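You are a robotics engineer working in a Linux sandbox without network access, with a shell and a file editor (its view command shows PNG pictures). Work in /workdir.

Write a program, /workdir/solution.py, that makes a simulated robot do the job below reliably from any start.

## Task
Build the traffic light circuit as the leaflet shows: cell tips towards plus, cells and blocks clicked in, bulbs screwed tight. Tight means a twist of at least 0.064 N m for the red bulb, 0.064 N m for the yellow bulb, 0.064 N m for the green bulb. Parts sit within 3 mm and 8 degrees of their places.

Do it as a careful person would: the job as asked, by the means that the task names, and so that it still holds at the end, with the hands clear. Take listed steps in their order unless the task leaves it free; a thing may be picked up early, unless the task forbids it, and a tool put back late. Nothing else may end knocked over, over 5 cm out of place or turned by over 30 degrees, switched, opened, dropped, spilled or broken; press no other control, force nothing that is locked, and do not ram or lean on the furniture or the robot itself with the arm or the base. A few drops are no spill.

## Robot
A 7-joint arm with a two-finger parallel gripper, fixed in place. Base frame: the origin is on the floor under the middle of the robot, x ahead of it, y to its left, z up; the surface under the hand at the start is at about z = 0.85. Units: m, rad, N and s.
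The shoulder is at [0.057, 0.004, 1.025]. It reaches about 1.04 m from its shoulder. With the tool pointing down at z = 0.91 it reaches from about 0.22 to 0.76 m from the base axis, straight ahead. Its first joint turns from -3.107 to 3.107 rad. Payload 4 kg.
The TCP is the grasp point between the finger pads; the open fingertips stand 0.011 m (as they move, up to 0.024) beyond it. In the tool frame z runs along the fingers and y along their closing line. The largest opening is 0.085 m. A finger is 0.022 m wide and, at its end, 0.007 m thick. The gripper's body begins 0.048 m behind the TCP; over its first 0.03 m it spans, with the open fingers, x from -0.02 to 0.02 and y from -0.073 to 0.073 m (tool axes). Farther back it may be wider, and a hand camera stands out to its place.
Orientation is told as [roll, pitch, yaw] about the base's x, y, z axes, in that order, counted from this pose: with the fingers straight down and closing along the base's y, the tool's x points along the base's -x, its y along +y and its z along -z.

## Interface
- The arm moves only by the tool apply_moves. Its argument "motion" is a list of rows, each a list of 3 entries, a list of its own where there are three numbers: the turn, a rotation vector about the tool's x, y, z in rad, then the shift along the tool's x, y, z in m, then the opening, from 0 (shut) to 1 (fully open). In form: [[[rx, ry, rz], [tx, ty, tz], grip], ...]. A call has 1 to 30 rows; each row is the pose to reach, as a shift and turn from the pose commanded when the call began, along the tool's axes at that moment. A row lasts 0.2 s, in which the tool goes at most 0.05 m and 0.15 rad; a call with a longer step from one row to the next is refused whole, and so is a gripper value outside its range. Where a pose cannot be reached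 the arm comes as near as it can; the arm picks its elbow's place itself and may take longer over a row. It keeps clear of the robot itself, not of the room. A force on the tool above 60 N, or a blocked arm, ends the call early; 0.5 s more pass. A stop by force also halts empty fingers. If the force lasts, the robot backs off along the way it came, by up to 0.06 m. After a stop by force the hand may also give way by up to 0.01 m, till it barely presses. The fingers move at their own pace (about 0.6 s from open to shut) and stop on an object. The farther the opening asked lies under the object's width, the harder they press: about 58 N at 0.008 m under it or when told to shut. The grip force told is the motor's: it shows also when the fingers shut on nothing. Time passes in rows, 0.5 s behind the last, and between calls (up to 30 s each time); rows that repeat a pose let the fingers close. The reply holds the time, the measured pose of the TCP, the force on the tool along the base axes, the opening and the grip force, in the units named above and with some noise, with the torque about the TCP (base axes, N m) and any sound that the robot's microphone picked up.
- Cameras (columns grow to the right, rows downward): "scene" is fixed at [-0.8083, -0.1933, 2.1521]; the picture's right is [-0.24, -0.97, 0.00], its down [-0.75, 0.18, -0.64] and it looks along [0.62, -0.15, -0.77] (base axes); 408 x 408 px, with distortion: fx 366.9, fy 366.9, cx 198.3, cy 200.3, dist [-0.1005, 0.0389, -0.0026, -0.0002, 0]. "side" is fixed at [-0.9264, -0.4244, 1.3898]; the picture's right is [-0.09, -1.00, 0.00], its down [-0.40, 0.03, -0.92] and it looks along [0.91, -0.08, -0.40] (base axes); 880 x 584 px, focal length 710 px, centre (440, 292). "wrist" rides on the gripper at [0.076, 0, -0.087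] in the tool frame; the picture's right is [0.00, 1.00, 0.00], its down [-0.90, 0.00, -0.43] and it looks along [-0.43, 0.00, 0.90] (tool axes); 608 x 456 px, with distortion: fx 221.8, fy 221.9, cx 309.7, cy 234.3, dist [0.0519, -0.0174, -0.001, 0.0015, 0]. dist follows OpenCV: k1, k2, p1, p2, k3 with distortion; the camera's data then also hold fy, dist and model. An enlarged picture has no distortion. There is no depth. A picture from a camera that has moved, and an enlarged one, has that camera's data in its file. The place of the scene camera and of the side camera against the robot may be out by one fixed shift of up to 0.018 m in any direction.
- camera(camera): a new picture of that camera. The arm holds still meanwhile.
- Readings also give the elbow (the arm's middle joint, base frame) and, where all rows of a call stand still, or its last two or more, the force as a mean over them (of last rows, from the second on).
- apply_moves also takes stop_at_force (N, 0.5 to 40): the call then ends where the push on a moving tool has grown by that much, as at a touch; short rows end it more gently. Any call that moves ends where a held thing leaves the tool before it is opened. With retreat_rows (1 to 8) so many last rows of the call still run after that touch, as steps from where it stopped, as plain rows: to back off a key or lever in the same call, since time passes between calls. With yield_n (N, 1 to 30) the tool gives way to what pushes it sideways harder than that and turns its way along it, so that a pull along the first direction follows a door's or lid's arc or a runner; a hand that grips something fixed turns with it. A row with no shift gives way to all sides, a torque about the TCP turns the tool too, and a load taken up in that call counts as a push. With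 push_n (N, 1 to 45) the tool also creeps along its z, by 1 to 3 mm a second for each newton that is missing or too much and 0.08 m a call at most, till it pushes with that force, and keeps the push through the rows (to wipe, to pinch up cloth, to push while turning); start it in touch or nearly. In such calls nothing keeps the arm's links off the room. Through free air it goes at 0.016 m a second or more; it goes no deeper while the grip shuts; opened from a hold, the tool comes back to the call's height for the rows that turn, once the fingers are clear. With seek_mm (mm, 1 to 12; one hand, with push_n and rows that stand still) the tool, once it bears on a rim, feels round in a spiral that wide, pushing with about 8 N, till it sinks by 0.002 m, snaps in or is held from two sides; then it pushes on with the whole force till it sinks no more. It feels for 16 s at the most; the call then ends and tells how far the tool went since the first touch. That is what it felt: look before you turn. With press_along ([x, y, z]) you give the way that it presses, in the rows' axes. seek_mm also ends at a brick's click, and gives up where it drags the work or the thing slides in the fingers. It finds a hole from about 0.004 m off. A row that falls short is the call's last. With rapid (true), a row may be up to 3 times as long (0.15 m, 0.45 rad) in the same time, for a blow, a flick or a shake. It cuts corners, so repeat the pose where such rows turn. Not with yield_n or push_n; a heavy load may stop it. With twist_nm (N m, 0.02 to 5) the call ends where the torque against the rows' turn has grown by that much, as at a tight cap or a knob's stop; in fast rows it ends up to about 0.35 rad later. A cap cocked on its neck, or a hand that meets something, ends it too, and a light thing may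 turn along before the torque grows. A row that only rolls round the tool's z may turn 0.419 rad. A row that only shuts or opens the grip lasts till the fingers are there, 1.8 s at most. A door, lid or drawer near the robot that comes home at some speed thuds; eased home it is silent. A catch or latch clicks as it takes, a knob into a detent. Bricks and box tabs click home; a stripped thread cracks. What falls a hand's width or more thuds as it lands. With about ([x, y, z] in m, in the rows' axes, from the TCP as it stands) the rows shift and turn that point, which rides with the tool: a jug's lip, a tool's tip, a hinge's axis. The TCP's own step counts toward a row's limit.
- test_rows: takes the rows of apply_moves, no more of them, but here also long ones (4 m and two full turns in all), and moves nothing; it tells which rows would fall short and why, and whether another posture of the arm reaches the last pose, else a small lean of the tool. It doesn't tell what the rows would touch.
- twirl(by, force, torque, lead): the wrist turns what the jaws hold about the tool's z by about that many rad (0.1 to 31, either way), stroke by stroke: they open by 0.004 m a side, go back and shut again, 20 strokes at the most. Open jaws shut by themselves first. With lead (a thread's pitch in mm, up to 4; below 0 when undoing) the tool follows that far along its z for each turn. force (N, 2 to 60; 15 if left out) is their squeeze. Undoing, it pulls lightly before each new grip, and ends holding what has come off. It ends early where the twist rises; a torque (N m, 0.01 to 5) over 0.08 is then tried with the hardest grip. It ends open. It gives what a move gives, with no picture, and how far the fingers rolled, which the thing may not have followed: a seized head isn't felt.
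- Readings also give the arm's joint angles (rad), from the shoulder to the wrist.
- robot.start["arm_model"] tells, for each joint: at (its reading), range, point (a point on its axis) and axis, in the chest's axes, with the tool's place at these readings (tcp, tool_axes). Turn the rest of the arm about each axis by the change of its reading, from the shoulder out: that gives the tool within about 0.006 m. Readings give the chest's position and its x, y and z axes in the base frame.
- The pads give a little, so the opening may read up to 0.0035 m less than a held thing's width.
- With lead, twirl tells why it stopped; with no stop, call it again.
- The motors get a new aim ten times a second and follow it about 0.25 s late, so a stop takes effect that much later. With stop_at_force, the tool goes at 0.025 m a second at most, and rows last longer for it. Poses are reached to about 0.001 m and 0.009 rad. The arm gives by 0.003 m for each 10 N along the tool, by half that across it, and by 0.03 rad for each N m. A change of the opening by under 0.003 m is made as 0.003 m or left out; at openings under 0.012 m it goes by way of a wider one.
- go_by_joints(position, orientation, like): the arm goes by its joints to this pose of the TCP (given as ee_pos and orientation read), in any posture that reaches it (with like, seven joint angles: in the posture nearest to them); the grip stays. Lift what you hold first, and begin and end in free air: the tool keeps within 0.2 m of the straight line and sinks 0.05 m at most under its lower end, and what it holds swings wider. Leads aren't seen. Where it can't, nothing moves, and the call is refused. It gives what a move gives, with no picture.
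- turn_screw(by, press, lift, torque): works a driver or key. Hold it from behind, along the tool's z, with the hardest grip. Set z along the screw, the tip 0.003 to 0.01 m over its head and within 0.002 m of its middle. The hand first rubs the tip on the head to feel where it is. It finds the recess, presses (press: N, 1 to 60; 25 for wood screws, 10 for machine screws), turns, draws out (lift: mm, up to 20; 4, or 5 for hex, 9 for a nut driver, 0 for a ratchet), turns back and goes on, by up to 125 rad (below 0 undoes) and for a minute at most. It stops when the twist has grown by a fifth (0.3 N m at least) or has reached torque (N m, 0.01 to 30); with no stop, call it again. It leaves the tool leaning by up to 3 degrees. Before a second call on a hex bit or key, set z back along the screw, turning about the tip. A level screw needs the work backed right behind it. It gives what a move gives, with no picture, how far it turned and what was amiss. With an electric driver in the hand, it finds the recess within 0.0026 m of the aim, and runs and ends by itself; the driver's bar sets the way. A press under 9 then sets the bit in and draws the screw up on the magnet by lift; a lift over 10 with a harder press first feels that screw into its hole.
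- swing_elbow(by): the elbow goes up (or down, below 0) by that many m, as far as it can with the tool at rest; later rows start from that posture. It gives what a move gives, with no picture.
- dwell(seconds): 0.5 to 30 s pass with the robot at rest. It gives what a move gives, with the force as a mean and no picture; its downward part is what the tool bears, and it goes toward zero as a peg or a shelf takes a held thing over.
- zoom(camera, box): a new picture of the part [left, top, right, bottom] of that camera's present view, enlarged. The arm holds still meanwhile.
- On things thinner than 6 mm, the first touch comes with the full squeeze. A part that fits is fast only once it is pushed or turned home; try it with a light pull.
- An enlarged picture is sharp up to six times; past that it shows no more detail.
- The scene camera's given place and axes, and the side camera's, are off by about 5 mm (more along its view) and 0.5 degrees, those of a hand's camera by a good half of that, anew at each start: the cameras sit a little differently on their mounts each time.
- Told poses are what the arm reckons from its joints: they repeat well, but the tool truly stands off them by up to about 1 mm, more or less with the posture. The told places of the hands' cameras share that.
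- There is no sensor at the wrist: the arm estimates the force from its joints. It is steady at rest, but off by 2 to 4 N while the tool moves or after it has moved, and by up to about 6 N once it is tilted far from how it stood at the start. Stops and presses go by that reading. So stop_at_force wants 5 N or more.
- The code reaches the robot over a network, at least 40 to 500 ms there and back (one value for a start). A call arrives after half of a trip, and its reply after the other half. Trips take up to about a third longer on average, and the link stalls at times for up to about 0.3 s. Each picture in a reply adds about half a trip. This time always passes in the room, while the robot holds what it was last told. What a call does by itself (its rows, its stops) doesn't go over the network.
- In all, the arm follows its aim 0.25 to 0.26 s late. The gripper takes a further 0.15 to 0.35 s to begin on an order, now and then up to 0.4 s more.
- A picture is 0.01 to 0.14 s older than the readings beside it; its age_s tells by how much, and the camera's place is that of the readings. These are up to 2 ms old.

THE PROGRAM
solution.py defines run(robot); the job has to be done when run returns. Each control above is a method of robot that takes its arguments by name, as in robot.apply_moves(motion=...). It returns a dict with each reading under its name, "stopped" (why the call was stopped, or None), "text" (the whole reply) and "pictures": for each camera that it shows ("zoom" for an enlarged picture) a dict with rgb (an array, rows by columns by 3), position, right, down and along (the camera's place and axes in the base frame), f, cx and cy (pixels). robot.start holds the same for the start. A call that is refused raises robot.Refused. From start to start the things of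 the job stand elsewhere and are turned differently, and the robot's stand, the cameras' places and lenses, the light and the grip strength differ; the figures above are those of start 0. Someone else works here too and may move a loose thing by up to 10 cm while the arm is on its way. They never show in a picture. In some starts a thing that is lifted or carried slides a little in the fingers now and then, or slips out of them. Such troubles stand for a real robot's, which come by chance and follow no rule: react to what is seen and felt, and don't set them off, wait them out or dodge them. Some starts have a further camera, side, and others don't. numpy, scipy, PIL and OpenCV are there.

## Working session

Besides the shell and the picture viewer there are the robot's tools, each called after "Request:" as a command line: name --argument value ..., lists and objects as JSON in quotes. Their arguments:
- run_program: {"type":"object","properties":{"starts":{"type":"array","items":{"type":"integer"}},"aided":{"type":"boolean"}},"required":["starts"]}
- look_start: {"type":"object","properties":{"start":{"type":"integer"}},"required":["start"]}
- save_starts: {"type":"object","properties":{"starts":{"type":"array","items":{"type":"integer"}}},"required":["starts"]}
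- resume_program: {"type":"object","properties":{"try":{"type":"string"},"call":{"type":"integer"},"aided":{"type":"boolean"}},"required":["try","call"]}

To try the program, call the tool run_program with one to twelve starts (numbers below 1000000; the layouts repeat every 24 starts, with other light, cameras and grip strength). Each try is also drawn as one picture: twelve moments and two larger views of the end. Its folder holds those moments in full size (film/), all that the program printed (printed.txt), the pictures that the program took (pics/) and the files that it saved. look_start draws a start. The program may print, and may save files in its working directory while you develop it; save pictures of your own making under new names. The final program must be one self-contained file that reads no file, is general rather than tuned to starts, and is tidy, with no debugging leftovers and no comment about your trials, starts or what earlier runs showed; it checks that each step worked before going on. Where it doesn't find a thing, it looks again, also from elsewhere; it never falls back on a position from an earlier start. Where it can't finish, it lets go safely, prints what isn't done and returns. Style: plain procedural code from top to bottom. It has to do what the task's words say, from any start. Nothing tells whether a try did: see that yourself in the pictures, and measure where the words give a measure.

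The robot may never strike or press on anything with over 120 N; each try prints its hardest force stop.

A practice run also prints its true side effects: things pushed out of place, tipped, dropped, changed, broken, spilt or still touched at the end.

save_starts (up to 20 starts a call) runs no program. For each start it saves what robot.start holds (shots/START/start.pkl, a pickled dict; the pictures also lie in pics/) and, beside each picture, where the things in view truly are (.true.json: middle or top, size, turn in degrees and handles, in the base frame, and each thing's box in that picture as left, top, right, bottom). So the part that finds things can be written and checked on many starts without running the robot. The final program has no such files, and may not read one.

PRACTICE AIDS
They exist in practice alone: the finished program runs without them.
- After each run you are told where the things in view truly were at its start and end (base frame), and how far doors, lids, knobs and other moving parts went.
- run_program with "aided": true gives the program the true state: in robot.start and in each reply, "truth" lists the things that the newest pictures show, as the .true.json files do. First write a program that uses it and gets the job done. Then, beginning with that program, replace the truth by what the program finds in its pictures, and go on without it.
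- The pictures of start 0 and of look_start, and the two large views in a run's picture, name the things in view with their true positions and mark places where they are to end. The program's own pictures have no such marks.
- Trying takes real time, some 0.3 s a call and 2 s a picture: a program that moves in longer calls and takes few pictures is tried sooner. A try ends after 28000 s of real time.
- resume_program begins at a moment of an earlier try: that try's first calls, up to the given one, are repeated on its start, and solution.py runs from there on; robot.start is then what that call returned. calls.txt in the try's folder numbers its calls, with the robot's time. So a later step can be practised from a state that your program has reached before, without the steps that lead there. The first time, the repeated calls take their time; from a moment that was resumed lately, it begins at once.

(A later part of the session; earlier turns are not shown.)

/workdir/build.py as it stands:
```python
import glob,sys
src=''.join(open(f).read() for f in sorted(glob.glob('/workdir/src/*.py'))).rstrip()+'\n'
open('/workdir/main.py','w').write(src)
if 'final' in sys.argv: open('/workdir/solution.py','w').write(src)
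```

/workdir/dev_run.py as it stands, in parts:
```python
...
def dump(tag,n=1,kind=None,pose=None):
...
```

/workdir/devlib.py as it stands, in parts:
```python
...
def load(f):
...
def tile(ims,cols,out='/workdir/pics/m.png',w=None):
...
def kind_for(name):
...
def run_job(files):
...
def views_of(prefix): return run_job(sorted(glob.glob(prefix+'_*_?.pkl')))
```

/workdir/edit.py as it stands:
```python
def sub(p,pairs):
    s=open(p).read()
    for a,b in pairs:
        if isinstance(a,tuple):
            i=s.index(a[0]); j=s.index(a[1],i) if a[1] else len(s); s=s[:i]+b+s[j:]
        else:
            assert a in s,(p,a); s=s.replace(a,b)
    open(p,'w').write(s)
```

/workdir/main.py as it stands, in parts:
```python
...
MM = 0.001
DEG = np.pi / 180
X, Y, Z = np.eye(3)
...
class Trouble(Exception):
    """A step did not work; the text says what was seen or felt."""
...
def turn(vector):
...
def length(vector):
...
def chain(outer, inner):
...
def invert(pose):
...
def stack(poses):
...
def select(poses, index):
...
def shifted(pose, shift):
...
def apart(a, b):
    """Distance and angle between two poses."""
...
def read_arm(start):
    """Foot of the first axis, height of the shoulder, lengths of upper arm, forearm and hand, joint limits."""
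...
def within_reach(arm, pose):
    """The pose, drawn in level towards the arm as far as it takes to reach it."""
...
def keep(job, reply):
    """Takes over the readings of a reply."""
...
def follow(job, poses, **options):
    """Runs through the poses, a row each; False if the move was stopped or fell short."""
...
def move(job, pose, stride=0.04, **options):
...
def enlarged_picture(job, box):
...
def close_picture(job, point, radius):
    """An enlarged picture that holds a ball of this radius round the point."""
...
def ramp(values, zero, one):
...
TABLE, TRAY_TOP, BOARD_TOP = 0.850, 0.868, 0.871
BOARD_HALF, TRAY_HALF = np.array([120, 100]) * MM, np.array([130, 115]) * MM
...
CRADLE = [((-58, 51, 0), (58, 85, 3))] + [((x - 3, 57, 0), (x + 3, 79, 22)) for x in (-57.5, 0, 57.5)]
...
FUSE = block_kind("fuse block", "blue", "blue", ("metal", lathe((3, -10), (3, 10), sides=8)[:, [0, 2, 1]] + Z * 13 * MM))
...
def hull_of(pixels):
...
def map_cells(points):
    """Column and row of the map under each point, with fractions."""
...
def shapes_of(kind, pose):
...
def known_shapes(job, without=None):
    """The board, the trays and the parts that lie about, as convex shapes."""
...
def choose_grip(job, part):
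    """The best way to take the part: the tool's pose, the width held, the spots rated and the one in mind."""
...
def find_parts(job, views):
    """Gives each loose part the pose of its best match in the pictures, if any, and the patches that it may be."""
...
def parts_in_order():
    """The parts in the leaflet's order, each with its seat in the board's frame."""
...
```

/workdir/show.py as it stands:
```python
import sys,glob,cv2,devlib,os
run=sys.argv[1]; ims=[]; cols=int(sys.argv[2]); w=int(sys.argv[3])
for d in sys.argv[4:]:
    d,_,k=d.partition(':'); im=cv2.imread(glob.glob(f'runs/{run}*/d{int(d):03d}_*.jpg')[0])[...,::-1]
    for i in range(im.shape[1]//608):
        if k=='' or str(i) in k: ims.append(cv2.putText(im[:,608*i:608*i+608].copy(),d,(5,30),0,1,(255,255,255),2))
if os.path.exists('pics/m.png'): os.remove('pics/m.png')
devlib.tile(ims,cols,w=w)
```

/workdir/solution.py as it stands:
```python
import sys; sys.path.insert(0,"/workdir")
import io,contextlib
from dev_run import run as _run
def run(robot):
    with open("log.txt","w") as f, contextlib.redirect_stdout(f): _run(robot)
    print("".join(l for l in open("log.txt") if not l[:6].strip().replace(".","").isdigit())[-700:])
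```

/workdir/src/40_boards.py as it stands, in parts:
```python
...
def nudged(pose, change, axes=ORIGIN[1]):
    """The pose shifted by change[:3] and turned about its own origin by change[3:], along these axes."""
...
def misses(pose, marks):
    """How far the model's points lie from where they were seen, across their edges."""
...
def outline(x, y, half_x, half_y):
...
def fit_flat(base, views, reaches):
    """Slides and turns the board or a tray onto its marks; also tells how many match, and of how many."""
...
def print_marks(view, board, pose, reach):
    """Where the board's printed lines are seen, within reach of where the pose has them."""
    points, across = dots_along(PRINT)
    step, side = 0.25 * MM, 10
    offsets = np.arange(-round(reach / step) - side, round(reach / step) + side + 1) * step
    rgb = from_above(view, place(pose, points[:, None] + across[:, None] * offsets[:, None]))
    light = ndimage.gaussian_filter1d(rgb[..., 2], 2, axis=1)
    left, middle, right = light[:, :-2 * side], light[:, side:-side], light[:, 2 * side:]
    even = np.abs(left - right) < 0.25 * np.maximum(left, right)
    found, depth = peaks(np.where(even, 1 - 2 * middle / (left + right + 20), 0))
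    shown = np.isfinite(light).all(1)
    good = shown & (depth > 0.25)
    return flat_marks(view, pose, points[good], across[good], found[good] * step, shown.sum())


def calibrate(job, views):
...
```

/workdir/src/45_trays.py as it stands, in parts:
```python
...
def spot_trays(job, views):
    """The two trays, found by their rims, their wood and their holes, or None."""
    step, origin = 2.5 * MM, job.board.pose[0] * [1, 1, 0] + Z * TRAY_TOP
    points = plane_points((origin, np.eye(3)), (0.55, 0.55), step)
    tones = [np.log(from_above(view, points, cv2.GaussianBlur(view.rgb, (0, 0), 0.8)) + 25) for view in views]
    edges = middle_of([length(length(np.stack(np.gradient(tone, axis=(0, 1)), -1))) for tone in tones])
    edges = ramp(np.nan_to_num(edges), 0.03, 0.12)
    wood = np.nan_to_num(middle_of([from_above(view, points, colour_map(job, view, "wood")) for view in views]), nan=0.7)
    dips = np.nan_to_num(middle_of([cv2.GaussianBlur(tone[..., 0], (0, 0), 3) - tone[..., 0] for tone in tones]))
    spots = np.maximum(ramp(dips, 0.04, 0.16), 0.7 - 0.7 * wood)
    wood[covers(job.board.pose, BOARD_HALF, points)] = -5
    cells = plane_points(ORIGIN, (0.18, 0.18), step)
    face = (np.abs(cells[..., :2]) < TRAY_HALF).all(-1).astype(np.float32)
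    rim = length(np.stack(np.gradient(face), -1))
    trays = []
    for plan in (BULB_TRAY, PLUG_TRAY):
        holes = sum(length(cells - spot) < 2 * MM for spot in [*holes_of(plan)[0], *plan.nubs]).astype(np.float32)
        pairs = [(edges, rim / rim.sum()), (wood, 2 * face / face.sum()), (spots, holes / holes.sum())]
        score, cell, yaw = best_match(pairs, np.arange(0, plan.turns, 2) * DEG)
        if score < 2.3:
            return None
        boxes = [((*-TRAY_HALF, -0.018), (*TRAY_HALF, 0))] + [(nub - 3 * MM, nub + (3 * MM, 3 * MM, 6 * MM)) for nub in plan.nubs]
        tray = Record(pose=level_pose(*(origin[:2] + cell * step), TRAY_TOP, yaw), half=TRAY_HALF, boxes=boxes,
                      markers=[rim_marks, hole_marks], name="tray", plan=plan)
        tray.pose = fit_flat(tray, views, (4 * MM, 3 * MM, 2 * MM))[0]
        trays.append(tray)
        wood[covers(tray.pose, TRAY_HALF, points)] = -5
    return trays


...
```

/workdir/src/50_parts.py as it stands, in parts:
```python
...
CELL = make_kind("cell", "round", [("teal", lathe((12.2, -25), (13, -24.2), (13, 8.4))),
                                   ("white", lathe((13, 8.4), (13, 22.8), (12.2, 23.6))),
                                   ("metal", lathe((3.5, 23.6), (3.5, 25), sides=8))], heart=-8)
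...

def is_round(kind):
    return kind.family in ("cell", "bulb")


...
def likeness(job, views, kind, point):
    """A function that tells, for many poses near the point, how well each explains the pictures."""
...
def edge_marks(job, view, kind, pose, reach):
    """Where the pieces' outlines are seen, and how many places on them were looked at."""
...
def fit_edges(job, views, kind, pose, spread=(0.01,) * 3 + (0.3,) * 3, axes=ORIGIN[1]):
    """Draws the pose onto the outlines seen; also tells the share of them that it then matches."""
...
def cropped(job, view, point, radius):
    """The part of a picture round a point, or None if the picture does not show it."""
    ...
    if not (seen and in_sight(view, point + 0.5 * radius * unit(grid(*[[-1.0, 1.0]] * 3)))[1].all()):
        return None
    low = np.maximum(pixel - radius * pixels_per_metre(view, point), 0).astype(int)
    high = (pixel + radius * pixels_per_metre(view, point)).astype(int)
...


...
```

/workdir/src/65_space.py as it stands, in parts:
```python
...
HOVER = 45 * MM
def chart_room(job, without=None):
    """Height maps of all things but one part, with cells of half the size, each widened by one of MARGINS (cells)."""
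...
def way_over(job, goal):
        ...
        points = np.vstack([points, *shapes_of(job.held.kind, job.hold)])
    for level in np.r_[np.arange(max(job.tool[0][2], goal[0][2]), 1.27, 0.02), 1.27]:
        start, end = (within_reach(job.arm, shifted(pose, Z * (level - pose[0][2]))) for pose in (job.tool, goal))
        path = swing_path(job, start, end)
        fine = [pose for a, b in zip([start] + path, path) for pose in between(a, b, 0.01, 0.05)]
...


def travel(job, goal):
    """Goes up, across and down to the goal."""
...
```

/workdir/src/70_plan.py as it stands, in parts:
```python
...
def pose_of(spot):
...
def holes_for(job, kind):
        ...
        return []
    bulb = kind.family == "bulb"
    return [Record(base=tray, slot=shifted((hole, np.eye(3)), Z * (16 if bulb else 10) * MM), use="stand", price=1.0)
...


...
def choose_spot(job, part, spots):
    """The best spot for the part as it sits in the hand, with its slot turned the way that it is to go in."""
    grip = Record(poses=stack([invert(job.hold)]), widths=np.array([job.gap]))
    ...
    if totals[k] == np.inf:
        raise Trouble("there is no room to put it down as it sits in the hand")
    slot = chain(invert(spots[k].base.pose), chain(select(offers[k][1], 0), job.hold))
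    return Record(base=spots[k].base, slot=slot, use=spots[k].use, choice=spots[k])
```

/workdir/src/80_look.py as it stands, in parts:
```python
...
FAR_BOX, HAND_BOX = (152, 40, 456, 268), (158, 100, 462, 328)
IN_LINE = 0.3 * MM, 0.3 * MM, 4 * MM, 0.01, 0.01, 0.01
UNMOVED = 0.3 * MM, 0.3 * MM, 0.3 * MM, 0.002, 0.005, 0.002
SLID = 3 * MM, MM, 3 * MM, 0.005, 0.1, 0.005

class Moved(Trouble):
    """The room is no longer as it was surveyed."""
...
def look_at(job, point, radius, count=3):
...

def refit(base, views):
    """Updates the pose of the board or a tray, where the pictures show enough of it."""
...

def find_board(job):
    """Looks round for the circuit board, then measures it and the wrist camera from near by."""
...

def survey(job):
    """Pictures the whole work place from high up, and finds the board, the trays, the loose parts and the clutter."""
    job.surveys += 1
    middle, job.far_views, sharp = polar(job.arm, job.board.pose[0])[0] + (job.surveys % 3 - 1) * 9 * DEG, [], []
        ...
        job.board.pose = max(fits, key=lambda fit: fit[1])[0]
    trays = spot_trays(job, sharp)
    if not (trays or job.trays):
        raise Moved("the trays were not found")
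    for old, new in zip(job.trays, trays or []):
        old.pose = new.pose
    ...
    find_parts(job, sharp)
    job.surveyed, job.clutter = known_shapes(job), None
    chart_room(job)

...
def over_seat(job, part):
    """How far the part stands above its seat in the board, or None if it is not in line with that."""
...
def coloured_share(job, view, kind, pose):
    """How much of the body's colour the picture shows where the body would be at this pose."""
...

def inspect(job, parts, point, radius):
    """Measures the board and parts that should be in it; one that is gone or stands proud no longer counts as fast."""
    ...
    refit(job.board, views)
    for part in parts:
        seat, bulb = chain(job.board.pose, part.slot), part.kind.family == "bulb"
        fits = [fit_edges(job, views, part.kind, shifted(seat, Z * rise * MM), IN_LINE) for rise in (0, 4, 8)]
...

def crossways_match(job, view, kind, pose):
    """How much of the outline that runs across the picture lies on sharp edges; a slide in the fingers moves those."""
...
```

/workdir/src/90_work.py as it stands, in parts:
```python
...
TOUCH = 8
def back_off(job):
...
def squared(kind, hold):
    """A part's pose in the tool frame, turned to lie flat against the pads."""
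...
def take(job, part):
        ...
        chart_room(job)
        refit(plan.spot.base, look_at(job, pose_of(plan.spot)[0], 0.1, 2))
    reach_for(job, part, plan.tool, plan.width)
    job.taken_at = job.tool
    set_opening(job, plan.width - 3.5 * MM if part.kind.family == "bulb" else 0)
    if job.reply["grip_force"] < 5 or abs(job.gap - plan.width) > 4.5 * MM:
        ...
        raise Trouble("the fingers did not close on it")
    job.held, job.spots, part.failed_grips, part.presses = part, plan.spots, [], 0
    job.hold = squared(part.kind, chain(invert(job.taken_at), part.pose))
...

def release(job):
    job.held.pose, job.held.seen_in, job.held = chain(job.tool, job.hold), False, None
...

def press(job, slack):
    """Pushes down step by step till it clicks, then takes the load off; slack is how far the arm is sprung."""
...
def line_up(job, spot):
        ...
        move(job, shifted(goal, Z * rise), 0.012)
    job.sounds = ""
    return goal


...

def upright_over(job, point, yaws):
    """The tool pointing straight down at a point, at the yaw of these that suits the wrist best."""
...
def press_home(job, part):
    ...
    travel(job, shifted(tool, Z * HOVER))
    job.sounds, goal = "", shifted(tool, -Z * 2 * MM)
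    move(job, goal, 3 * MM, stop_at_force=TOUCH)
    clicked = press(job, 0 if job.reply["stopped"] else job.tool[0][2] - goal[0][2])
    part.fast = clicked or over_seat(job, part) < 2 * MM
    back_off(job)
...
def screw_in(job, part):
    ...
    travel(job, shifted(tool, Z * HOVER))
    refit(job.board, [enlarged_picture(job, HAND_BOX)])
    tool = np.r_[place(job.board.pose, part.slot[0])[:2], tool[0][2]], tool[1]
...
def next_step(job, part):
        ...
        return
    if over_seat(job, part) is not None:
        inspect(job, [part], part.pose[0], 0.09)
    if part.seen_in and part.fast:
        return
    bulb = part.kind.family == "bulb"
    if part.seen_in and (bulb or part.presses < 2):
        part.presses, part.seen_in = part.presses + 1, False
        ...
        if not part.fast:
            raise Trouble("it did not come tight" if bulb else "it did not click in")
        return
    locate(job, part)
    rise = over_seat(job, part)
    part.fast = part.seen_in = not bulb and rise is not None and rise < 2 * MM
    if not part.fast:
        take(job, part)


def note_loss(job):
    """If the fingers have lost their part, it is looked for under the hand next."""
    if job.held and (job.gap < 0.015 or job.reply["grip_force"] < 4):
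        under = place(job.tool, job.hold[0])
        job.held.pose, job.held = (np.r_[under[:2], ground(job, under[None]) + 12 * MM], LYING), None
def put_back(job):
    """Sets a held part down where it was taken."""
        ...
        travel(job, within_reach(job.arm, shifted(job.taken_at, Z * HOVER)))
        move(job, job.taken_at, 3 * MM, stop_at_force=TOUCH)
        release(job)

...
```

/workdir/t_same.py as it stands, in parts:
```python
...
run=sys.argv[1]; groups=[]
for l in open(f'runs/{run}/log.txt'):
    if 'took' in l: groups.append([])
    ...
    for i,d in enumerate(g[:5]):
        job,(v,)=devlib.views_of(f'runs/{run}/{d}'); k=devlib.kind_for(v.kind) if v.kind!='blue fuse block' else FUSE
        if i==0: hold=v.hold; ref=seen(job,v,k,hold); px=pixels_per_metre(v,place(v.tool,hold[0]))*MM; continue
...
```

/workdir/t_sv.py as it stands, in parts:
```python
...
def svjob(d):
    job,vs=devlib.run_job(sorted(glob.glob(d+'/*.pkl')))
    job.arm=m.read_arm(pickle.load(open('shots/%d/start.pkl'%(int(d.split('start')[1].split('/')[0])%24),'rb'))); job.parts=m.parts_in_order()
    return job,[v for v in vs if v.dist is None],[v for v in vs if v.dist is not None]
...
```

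```bash
cd /workdir; cp -r src src_v2; cat > e1.py <<'E'
import edit
edit.sub('src/80_look.py',[
("SLID = 3 * MM, MM, 3 * MM, 0.005, 0.1, 0.005","SLID = 0.2 * MM, MM, 3 * MM, 0.005, 0.1, 0.005"),
(("def refit(base, views):","def find_board"),'''def refit(job, base, views):
    """Updates the pose of the board or a tray, where the pictures show enough of it."""
    pose, matched, looked = fit_flat(base, views, (3 * MM, 2 * MM, 1.2 * MM))
    needed = max(0.4 * looked, 25) if base is job.board else 0.25 * looked * (looked > 40)
    if matched < needed * (1 - 0.2 * job.troubles):
        raise Moved(f"the {base.name} is not where it was")
    if matched > 25:
        base.pose = pose


'''),
(("    trays = spot_trays(job, sharp)\n","    for old, new in zip"),"    trays = spot_trays(job, sharp)\n"),
("zip(job.trays, trays or [])","zip(job.trays, trays)"),
("    job.surveyed, job.clutter = known_shapes(job), None\n","    job.surveyed, job.clutter, job.stale = known_shapes(job), None, not job.trays\n"),
(("def inspect(job, parts, point, radius):","    for part in parts:\n        seat, bulb"),'''def looks_seated(job, part):
    """Whether one picture from where the hand is leaves no doubt that the part is in its seat."""
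    seat = chain(job.board.pose, part.slot)
    view = close_picture(job, seat[0], 0.04)
    pose = fit_edges(job, [view], part.kind, seat, IN_LINE)[0]
    return coloured_share(job, view, part.kind, seat) > 0.65 and (is_bulb(part.kind) or pose[0][2] < seat[0][2] + 2 * MM)


def inspect(job, parts, point, radius):
    """Measures the board and parts that should be in it; one that is gone or stands proud no longer counts as fast."""
    chart_room(job)
    views = look_at(job, point, radius)
    refit(job, job.board, views)
'''),
('seat, bulb = chain(job.board.pose, part.slot), part.kind.family == "bulb"','seat, bulb = chain(job.board.pose, part.slot), is_bulb(part.kind)'),
])
s=open('src/80_look.py').read()
s=s[:s.index('def crossways_match')]+'''def outline_seen(job, view, kind, pose, reach):
    """Marks on a part's outline, and how much each tells of a slide in the fingers: sharp edges that run across do."""
    marks, _ = edge_marks(job, view, kind, pose, reach)
    if not marks:
        raise Trouble("the camera does not show it in the fingers")
    return marks, np.concatenate([ramp(mark.strengths, 0, 0.15) * mark.normals[:, 1] ** 2 for mark in marks])


def held_outline(job, view):
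    marks, weights = outline_seen(job, view, job.held.kind, chain(view.tool, job.hold), 1.5 * MM)
    return Record(pixels=np.vstack([mark.pixels for mark in marks]), weights=weights, down=-Z @ view.tool[1])


def measure_hold(job, view, trust):
    """Finds how the part sits in the fingers; a pose to which it may have slid has to match trust times better."""
    kind, guess, axes = job.held.kind, chain(view.tool, job.hold), view.tool[1]
    scores = likeness(job, [view], kind, guess[0])
    downs = np.linspace(-Z @ axes, job.outline.down if job.outline else Z, 3) * [1, 0, 1]
    slides = (np.arange(-4, 17, 2)[:, None, None] * MM * downs).reshape(-1, 3)
    fits = [fit_edges(job, [view], kind, guess, UNMOVED, axes)]
    for pitch in np.array([0, -8, 8, -17, 17, -28, 28, -42, 42]) * DEG:
        slid = stack([nudged(guess, np.r_[slide, 0, pitch, 0], axes) for slide in slides])
        fits.append(fit_edges(job, [view], kind, select(slid, scores(*slid).argmax()), SLID, axes))
    values = np.maximum(scores(*stack([pose for pose, _ in fits])), 0) * np.r_[trust, np.ones(len(fits) - 1)]
    for k, (pose, _) in enumerate(fits):
        marks, weights = outline_seen(job, view, kind, pose, 0.8 * MM)
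        values[k] *= weights @ np.exp(-(misses(pose, marks) / (0.35 * MM)) ** 2) * (1 - 0.3 * apart(pose, guess)[1])
    pose, share = fits[values.argmax()]
    if share < 0.3:
        raise Trouble("the camera does not show how it sits in the fingers")
    job.hold = chain(invert(view.tool), pose)
    job.outline = held_outline(job, view)


def holds_nothing(job):
    return job.gap < 0.015 or job.reply["grip_force"] < 4


def look_at_hand(job):
    """Measures the held part anew unless the camera shows its outline where it was; returns the picture."""
    if holds_nothing(job):
        raise Trouble("it has slipped out of the fingers")
    view, before = enlarged_picture(job, HAND_BOX), job.outline
    if before:
        gaps = length(before.pixels[:, None] - held_outline(job, view).pixels).min(1, initial=np.inf)
        if before.weights @ (gaps < 1.4) > 0.42 * before.weights.sum():
            return view
    measure_hold(job, view, 1.0 if before else 1.5)
    return view
'''
open('src/80_look.py','w').write(s)
edit.sub('src/50_parts.py',[('''def is_round(kind):
    return kind.family in ("cell", "bulb")
''','''def is_bulb(kind):
    return kind.family == "bulb"


def is_round(kind):
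    return kind is CELL or is_bulb(kind)
''')])
edit.sub('src/45_trays.py',[("their holes, or None.","their holes; none if one is not found."),("        if score < 2.3:\n            return None","        if score < 2.3:\n            return []")])
edit.sub('src/40_boards.py',[('''    shown = np.isfinite(light).all(1)
    good = shown & (depth > 0.25)
''','''    shown = np.isfinite(light).all(1)
    good = shown & (depth > 0.25)
    white = np.percentile(np.r_[light[shown].ravel(), 0], 85)
    shown &= good | (np.minimum(left, right)[:, len(offsets) // 2 - side] > 0.7 * white)
''')])
edit.sub('src/65_space.py',[(('''    for level in np.r_[np.arange(max(job.tool[0][2], goal[0][2])''','''        path = swing_path'''),'''    low, high = sorted((job.tool[0][2], goal[0][2]))
    least = high if job.room is None else low + 0.03 * (length((goal[0] - job.tool[0])[:2]) > 0.1)
    for level in np.r_[np.arange(least, 1.27, 0.02), max(least, 1.27)]:
        start, end = (within_reach(job.arm, shifted(pose, Z * max(level - pose[0][2], 0))) for pose in (job.tool, goal))
''')])
edit.sub('src/70_plan.py',[('bulb = kind.family == "bulb"','bulb = is_bulb(kind)')])
edit.sub('src/90_work.py',[
("        refit(plan.spot.base, look_at","        refit(job, plan.spot.base, look_at"),
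('if part.kind.family == "bulb" else 0)','if is_bulb(part.kind) else 0)'),
(("    job.held, job.spots, part.failed_grips","def release"),'''    job.held, job.spots, job.outline, part.failed_grips, part.presses = part, plan.spots, None, [], 0
    job.hold = squared(part.kind, chain(invert(job.taken_at), part.pose))
    look_at_hand(job)
    if not move(job, within_reach(job.arm, shifted(job.tool, Z * HOVER)), 0.012) or holds_nothing(job):
        raise Trouble("it did not come up with the fingers")


'''),
(("def press(job, slack):","def upright_over"),'''def touch_down(job, goal):
    """Sinks gently to the goal, and a little past it, till something is felt; False if nothing is."""
    return not move(job, shifted(goal, -Z * 10 * MM), 3 * MM, stop_at_force=TOUCH)


def press(job):
    """Pushes down step by step till it clicks, then takes the load off."""
    top, asked = job.tool[0][2], 0.0
    for _ in range(12):
        clicked = "snap" in job.sounds
        if job.reply["wrist_force"][2] > 47 or not move(job, shifted(job.tool, -Z * 3 * MM)):
            break
        asked += 3 * MM
        if clicked:
            break
    move(job, shifted(job.tool, Z * max(asked - (top - job.tool[0][2]), 0)), 5 * MM)
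    return "snap" in job.sounds


def line_up(job, spot):
    """Brings the held part over a spot and measures both in one picture; gives the tool's pose for the spot."""
    before = job.hold
    travel(job, shifted(chain(pose_of(spot), invert(job.hold)), Z * HOVER))
    view = look_at_hand(job)
    if max(np.array(apart(before, job.hold)) / (8 * MM, 7 * DEG)) > 1:
        raise Trouble("it has slid in the fingers")
    refit(job, spot.base, [view])
    goal = chain(pose_of(spot), invert(job.hold))
    move(job, shifted(goal, Z * 0.5 * HOVER), 0.01)
    job.sounds = ""
    return goal


def put(job, part):
    """Puts the held part into the board or, if it is not held the right way for that, onto a tray."""
    chart_room(job, part)
    spot = choose_spot(job, part, job.spots)
    if spot is None:
        put_back(job)
        raise Trouble("there is no room to put it down as it sits in the hand")
    fitting = spot.use == "fit"
    goal = shifted(line_up(job, spot), Z * 3 * MM * (fitting and is_bulb(part.kind)))
    far_enough = goal[0][2] + (14 if fitting and part.kind is CELL else 7.5) * MM
    touched = touch_down(job, goal)
    if job.tool[0][2] > far_enough and spot.use != "lay":
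        follow(job, [job.tool] * 2, push_n=11, seek_mm=4, press_along=(-Z @ job.tool[1]).tolist())
    if not touched or job.tool[0][2] > far_enough or holds_nothing(job):
        back_off(job)
        spot.choice.value += 5 * (not fitting)
        raise Trouble(f"it does not go onto its place on the {spot.base.name}")
    part.fast = fitting and not is_bulb(part.kind) and press(job)
    release(job)
    part.seen_in = fitting and looks_seated(job, part)


'''),
(('''    job.sounds, goal = "", shifted(tool, -Z * 2 * MM)''','''    part.fast = clicked or'''),'''    job.sounds = ""
    clicked = touch_down(job, tool) and press(job)
'''),
("    refit(job.board, [enlarged_picture(job, HAND_BOX)])","    refit(job, job.board, [enlarged_picture(job, HAND_BOX)])"),
('''        survey(job)
        job.stale = False
''','''        survey(job)
'''),
("    if over_seat(job, part) is not None:\n        inspect","    if not part.seen_in and over_seat(job, part) is not None:\n        inspect"),
('    bulb = part.kind.family == "bulb"\n','    bulb = is_bulb(part.kind)\n'),
('''"it did not click in")
        return
''','''"it did not click in")
        part.seen_in = looks_seated(job, part)
        return
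'''),
('''    part.fast = part.seen_in = not bulb and rise is not None and rise < 2 * MM
    if not part.fast:
        take(job, part)
''','''    if rise is not None and (bulb or rise < 2 * MM):
        part.seen_in, part.fast = True, not bulb
    else:
        take(job, part)
'''),
('''    if job.held and (job.gap < 0.015 or job.reply["grip_force"] < 4):
''','''    if job.held and keep(job, job.robot.dwell(seconds=0.5)) and holds_nothing(job):
'''),
("        move(job, job.taken_at, 3 * MM, stop_at_force=TOUCH)\n","        touch_down(job, job.taken_at)\n"),
])
edit.sub('src/70_plan.py',[('''        raise Trouble("there is no room to put it down as it sits in the hand")
''','''        return None
'''),("with its slot turned the way that it is to go in.","with its slot turned the way that it is to go in; or None.")])
E
python3 e1.py; grep -n -B2 -A12 "red bulb" runs/021_start0/log.txt | sed -n 1,50p | cut -c1-130; grep -A3 -E "hand.*d0(76|86|78|88)" runs/021_start0/log.txt | grep -E "touch|SOU"
```

```text
129- 628.2     refit circu 613/1140 [-0.1, 0.3] -0.03
130- 628.2 inspect green holder in fast [0.4, -0.1, -0.4] 0deg sh0.79 c0.87 d054
131: 637.6 look_for red bulb True  sh0.54 v277 tilt4 r0.55 [-1.4, 0.7, 1.5] err[0, 1, 0] tt0 d055
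132- 637.6   grip 0.0 w27 +0/0 m5 > fit
133- 651.3   reached sh0.73 [1.0, -2.3, -0.4]  d056
134- 654.0   took gap 26.9 16N  q3 -0.07
135- 654.0   hand sh0.48 [-11.0, 1.8, 10.8] [0.1, 13.8, -0.0] err[-6, -6, -11] tt1 d057
136- 654.0   spot fit -14/0
137- 658.9   hand sh0.45 [-1.7, -0.0, 4.4] [0.1, -2.3, -0.0] err[-10, 10, -13] tt13 d058
138:red bulb: it has slid in the fingers
139- 658.9   hand sh0.42 [0.0, 0.0, 0.0] [0.0, -0.0, -0.0] err[-10, 11, -12] tt13 d059
140- 658.9   spot fit -12/0
141- 661.2   hand sh0.36 [0.0, -0.0, 0.0] [0.0, -0.0, 0.0] err[-9, 10, -13] tt12 d060
142- 661.2     refit circu 127/264 [0.5, -0.5] 0.09
143- 662.8   hand sh0.41 [0.2, 0.1, -0.1] [0.0, 0.1, -0.0] err[-9, 10, -13] tt11 d061
144- 662.8     refit circu 88/205 [-0.1, 0.2] -0.03
145- 666.1   touch left 0.0 [0.0, -1.0, 1.0]  
146- 676.2     refit circu 586/988 [0.2, -0.0] -0.11
147: 676.2 inspect red bulb NOT IN  [0.0, 0.0, 0.0] 0deg sh0.09 c0.15 d062
148: 683.5 look_for red bulb False red holder sh0.62 v517 tilt1 r0.41 [0.5, -0.4, -41.4]  d063
149:red bulb: it is not where it was looked for
150- 737.0 survey [[89.1, -502.8], [508.3, -99.2]] missing []
151: 779.0 look_for red bulb True  sh0.60 v514 tilt74 r0.52 [0.1, -0.5, 1.0] err[0, 1, 0] tt74 d064
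152:red bulb: there is no room for the hand to take it
153: 790.9 look_for red bulb True  sh0.70 v499 tilt74 r0.52 [-0.0, -0.1, 0.4] err[0, 1, 1] tt74 d065
154:red bulb: there is no room for the hand to take it
155: 801.2 look_for red bulb True  sh0.74 v557 tilt74 r0.52 [0.1, 0.0, -0.6] err[0, 1, 0] tt74 d066
156:red bulb: there is no room for the hand to take it
157: 810.8 look_for red bulb True  sh0.73 v551 tilt74 r0.52 [0.1, 0.1, -0.3] err[0, 1, 0] tt74 d067
158:red bulb: there is no room for the hand to take it
159: 821.1 look_for red bulb True  sh0.72 v522 tilt74 r0.52 [-0.1, -0.0, 0.8] err[0, 1, 1] tt74 d068
160:red bulb: there is no room for the hand to take it
161: 832.4 look_for red bulb True  sh0.72 v523 tilt74 r0.52 [0.1, -0.2, -0.4] err[0, 1, 0] tt74 d069
162:red bulb: there is no room for the hand to take it
163: 840.4 look_for red bulb True  sh0.75 v545 tilt72 r0.52 [-0.1, 0.1, 0.5] err[0, 1, 1] tt74 d070
164:red bulb: there is no room for the hand to take it
165: 849.9 look_for red bulb True  sh0.77 v555 tilt74 r0.52 [0.0, -0.0, -0.7] err[0, 1, 0] tt74 d071
166:red bulb: there is no room for the hand to take it
167- 860.6 look_for yellow bulb True  sh0.67 v460 tilt5 r0.51 [-0.2, 0.3, 4.6] err[-1, 1, -1] tt0 d072
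168- 860.6   grip 0.0 w27 -0/0 m5 > fit
169- 870.2   reached sh0.97 [1.3, -1.2, -0.2]  d073
170- 873.0   took gap 26.9 17N  q3 0.39
171- 873.0   hand sh0.51 [-0.7, -1.3, 2.2] [0.1, 0.5, 0.0] err[-1, 1, -3] tt0 d074
172- 873.0   spot fit -0/0
173- 876.2   hand sh0.51 [0.1, -0.2, -0.1] [-0.0, 0.0, -0.0] err[-1, 1, -3] tt1 d075
174- 876.2     refit circu 105/276 [0.2, 0.0] 0.13
175- 877.8   hand sh0.75 [2.4, -0.1, -4.5] [-0.1, 0.1, -0.0] err[1, -1, 3] tt1 d076
176-yellow bulb: it has slid in the fingers
177- 877.8   hand sh0.83 [0.0, 0.0, 0.0] [0.0, -0.0, -0.0] err[1, -1, 2] tt1 d077
178- 877.8   spot fit -1/0
```

```bash
cd /workdir; python3 build.py; cat > t_first.py <<'E'
import re,sys,numpy as np,cv2,main as m,devlib
from main import *
np.set_printoptions(precision=1,suppress=True,floatmode='fixed')
run=sys.argv[1]; first=False; rng=np.random.default_rng(0)
for l in open(f'runs/{run}/log.txt'):
    if 'took' in l: first=True
    if ' hand sh' in l and first:
        first=False; d=l.split()[-1]; dp,dr=[np.array(eval(x)) for x in re.findall(r'\[[^\]]*\]',l)[:2]]
        if d>'d130': break
        job,(v,)=devlib.views_of(f'runs/{run}/{d}'); k=devlib.kind_for(v.kind) if v.kind!='blue fuse block' else FUSE
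        h0=v.hold[0]-dp*MM, turn(-dr*DEG)@v.hold[1]
        job.held=Record(kind=k); job.outline=None; job.hold=h0; measure_hold(job,v,1.5); h1=job.hold; E=[]
        for i in range(8):
            down=-Z@v.tool[1]; s=rng.uniform(1,10)*MM; p=rng.uniform(-1,1)*15*DEG*(i%2)
            job.hold=nudged(h1,np.r_[-down*s*[1,0,1],0,p,0]); measure_hold(job,v,1.0); a=job.hold[0]-h1[0]; E.append('%.0f,%.0f/%.0f'%(a[0]*1000,a[2]*1000,apart(h1,job.hold)[1]/DEG))
        print(d,k.name[:12].ljust(12),(h1[0]-h0[0])/MM,'%.1f'%(apart(h0,h1)[1]/DEG),'|',' '.join(E).replace('-0','0'))
E
python3 t_first.py 021_start0
```

```text
d003 round cell   [-0.4 -1.0  0.7] 0.2 | 0,0/0 0,0/0 0,0/0 0,0/0 0,0/0 0,0/0 0,0/0 0,0/0
d009 round cell   [-2.1  0.4 -0.2] 0.1 | 0,1/0 0,1/0 0,1/0 0,1/0 0,1/0 0,1/0 0,1/0 0,1/0
d015 blue fuse bl [0.2 1.5 1.2] 0.4 | 0,0/2 0,1/1 0,0/2 0,0/2 0,0/2 0,0/1 0,0/3 1,-2/4
d021 red holder   [0.3 0.3 0.4] 0.3 | 0,0/0 0,0/0 0,0/0 0,0/0 0,0/0 0,0/0 0,0/0 0,0/0
d027 yellow holde [-1.2  1.5 -0.7] 0.1 | 0,0/0 0,0/0 0,0/0 0,0/0 0,0/0 0,0/0 0,0/0 0,0/0
d032 yellow holde [-0.7  0.9  0.5] 0.2 | 0,1/3 0,1/2 -1,1/1 2,-1/8 -1,1/2 1,0/5 0,1/2 3,-1/9
d040 yellow holde [-0.1  1.3  0.1] 0.2 | 2,0/5 2,-1/7 0,0/0 1,0/4 0,0/0 1,0/3 0,0/0 0,0/3
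d045 yellow holde [-1.4  0.2 -0.0] 0.5 | 0,0/0 0,0/0 0,0/0 0,0/0 0,0/0 0,0/0 0,0/0 0,0/0
d051 green holder [-1.7 -0.8 -0.4] 0.2 | 0,0/0 0,0/0 0,0/0 0,0/0 0,0/0 0,0/0 0,0/0 0,0/0
d057 red bulb     [-0.2  0.1 -0.1] 0.1 | 0,-1/1 0,-1/16 0,-1/1 0,-1/15 0,-1/1 0,-1/14 0,-1/1 0,-1/15
d074 yellow bulb  [-0.1 -1.4  1.4] 0.1 | 0,0/0 0,0/0 0,0/0 0,0/0 0,0/0 0,0/0 0,0/0 0,0/0
d084 green bulb   [ 0.3  0.7 -0.5] 0.2 | 0,0/2 0,0/2 0,0/2 0,0/2 0,0/2 0,0/2 0,0/2 1,-2/1
d094 red button b [ 0.1 -0.4  1.3] 0.0 | 0,0/0 0,0/0 0,1/0 0,0/0 0,0/0 0,1/0 0,0/0 0,0/0
d100 yellow butto [-0.7 -0.9  0.4] 0.2 | 0,1/1 0,1/1 0,1/1 0,1/1 0,1/1 0,1/1 0,0/1 0,0/1
d105 yellow butto [-0.2 -0.0  1.1] 0.1 | -1,1/0 -1,1/0 -1,1/0 -2,2/1 -1,1/0 0,1/0 -1,1/0 -1,1/0
d110 yellow butto [-0.0  1.2  0.9] 0.2 | 0,0/0 0,0/0 0,0/0 0,0/0 0,0/0 0,0/0 0,0/0 0,0/0
d116 green button [-0.6  1.3  0.6] 0.1 | 0,0/0 0,0/0 0,0/0 0,0/0 0,0/0 0,0/0 0,0/0 0,0/0
d121 green button [-0.4  1.1  0.3] 0.4 | -1,1/1 -1,2/1 -1,2/1 -1,1/1 -1,1/1 -1,1/1 -1,1/1 -1,1/1
d126 green button [0.3 0.9 1.3] 0.1 | 0,0/0 0,0/0 0,0/0 0,0/2 0,0/0 0,0/2 0,1/0 0,0/0
```

```bash
cd /workdir; python3 show.py 021_start0 3 400 064; cat t_plan.py
```

```text
from devlib import *
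from main import *
import time,sys
def desc(tool):
    t=np.degrees(np.arccos(min(1,-tool[1][2,2]))); return '%+.0f/%.0f'%(t*(1 if tool[1][2,0]>=0 else -1),np.degrees(np.arcsin(abs(tool[1][2,1]))))
for s in map(int,sys.argv[1:]):
    job=dev_full(s); job.parts=parts_in_order(); F=list(job.found); t0=time.time(); out=[]
    for p in job.parts:
        k=[i for i,f in enumerate(F) if f.kind is p.kind][0]; p.pose=F.pop(k).pose
        for sp in holes_for(job,p.kind):
            if length(p.pose[0]-pose_of(sp)[0])<0.007: p.pose=(np.r_[p.pose[0][:2],pose_of(sp)[0][2]],turn_onto(p.pose[1][:,2],Z)@p.pose[1])
    for p in job.parts:
        txt='%s(%.0f,r%.2f)'%(p.kind.name[:1]+p.kind.family[:3],np.degrees(np.arccos(min(1,p.pose[1][2,2]))),polar(job.arm,p.pose[0])[1]); n=0; mx=0
        for step in range(5):
            chart_room(job,p)
            try:
                plan=choose_grip(job,p); job.gap=plan.width; job.hold=squared(p.kind,chain(invert(plan.tool),p.pose))
                k=margins_kept(job,stack([plan.tool]),hand_points(plan.width+SPARE_GAP),0.0014)[0]
                spot=choose_spot(job,p,plan.spots)
            except Trouble as e: txt+=' FAIL '+str(e); n=9; break
            p.pose=pose_of(spot); n+=1; mx=max(mx,plan.price)
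            txt+=' [%.1f w%.0f %s m%d>%s %s]'%(plan.price,plan.width*1000,desc(plan.tool),k,spot.use,desc(chain(p.pose,invert(job.hold))))
            if spot.use=='fit': break
        p.pose=chain(job.board.pose,p.slot)
        if n>2 or mx>5 or (n==1 and mx>3): out.append(txt)
    print('==',s,round(time.time()-t0)); print('\n'.join(out))
```

View /workdir/pics/m.png

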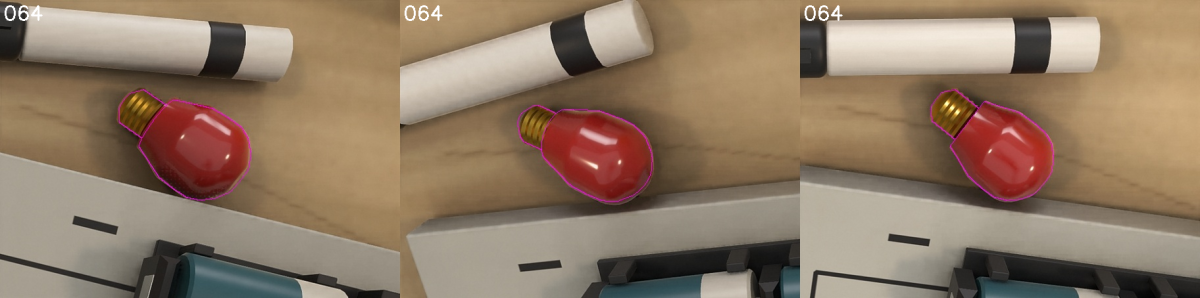

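```bash
cd /workdir; cat t_map.py; cat > t_room.py <<'E'
import sys,glob,pickle,numpy as np,cv2,main as m,devlib
from main import *
run,sv,d=sys.argv[1:4]
job,vs=devlib.run_job(sorted(glob.glob(f'runs/{run}/{sv}/*.pkl')))
job.arm=read_arm(pickle.load(open('shots/%d/start.pkl'%(int(run.split('start')[1])%24),'rb')))
job.board.boxes=[((*-BOARD_HALF,-.02),(*BOARD_HALF,0)),*np.array(CRADLE)*MM]
for t in job.trays: t.boxes=t.boxes+[(n-.003,n+(.003,.003,.006)) for n in t.plan.nubs]
job.parts=parts_in_order(); job.far_views=vs[0::2]; job.troubles=0
_,(v,*_)=devlib.views_of(f'runs/{run}/{d}'); kind=devlib.kind_for(v.kind) if v.kind!='blue fuse block' else FUSE
part=[p for p in job.parts if p.kind is kind][0]
for p in job.parts[:job.parts.index(part)]: p.fast=True
find_parts(job,vs[1::2]); part.pose=v.fit; job.surveyed=known_shapes(job); job.clutter=None; chart_room(job,part)
pickle.dump((job.room,job.clutter,[p.pose for p in job.parts]),open('/tmp/room.pk','wb'))
c,r=(2*map_cells(part.pose[0])).astype(int); H=job.room[1][r-70:r+70,c-70:c+70]-TABLE
im=cv2.applyColorMap((np.clip(H/.06,0,1)*255).astype(np.uint8),cv2.COLORMAP_TURBO)[...,::-1].copy()
for s in shapes_of(kind,part.pose): cv2.polylines(im,[hull_of(2*map_cells(s)-[c-70,r-70])],True,(255,255,255))
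devlib.tile([cv2.resize(im[::-1],None,fx=3,fy=3,interpolation=cv2.INTER_NEAREST)],1)
try: p=choose_grip(job,part); print(p.price,p.width,p.spot.use,p.tool[1].round(2))
except Trouble as e: print(e)
E
python3 t_room.py 021_start0 sv2 d064
```

```text
import sys,time,numpy as np,main as m,devlib,t_sv,tr,cv2
ims=[]
for d in sys.argv[1:]:
    job,sharp,wide=t_sv.svjob(d); s=int(d.split('start')[1].split('/')[0])%24
    job.board.boxes=[((*-m.BOARD_HALF,-.02),(*m.BOARD_HALF,0)),*np.array(m.CRADLE)*m.MM]
    m.find_parts(job,sharp); job.surveyed=m.known_shapes(job); t=time.time(); job.clutter=None; job.far_views=wide; m.chart_room(job); print(time.time()-t)
    im=devlib.show_heights(job,job.room[1],top=.1,half=(0.65,0.36),step=.001); ims.append(im)
devlib.tile(ims,1)
there is no room for the hand to take it
```

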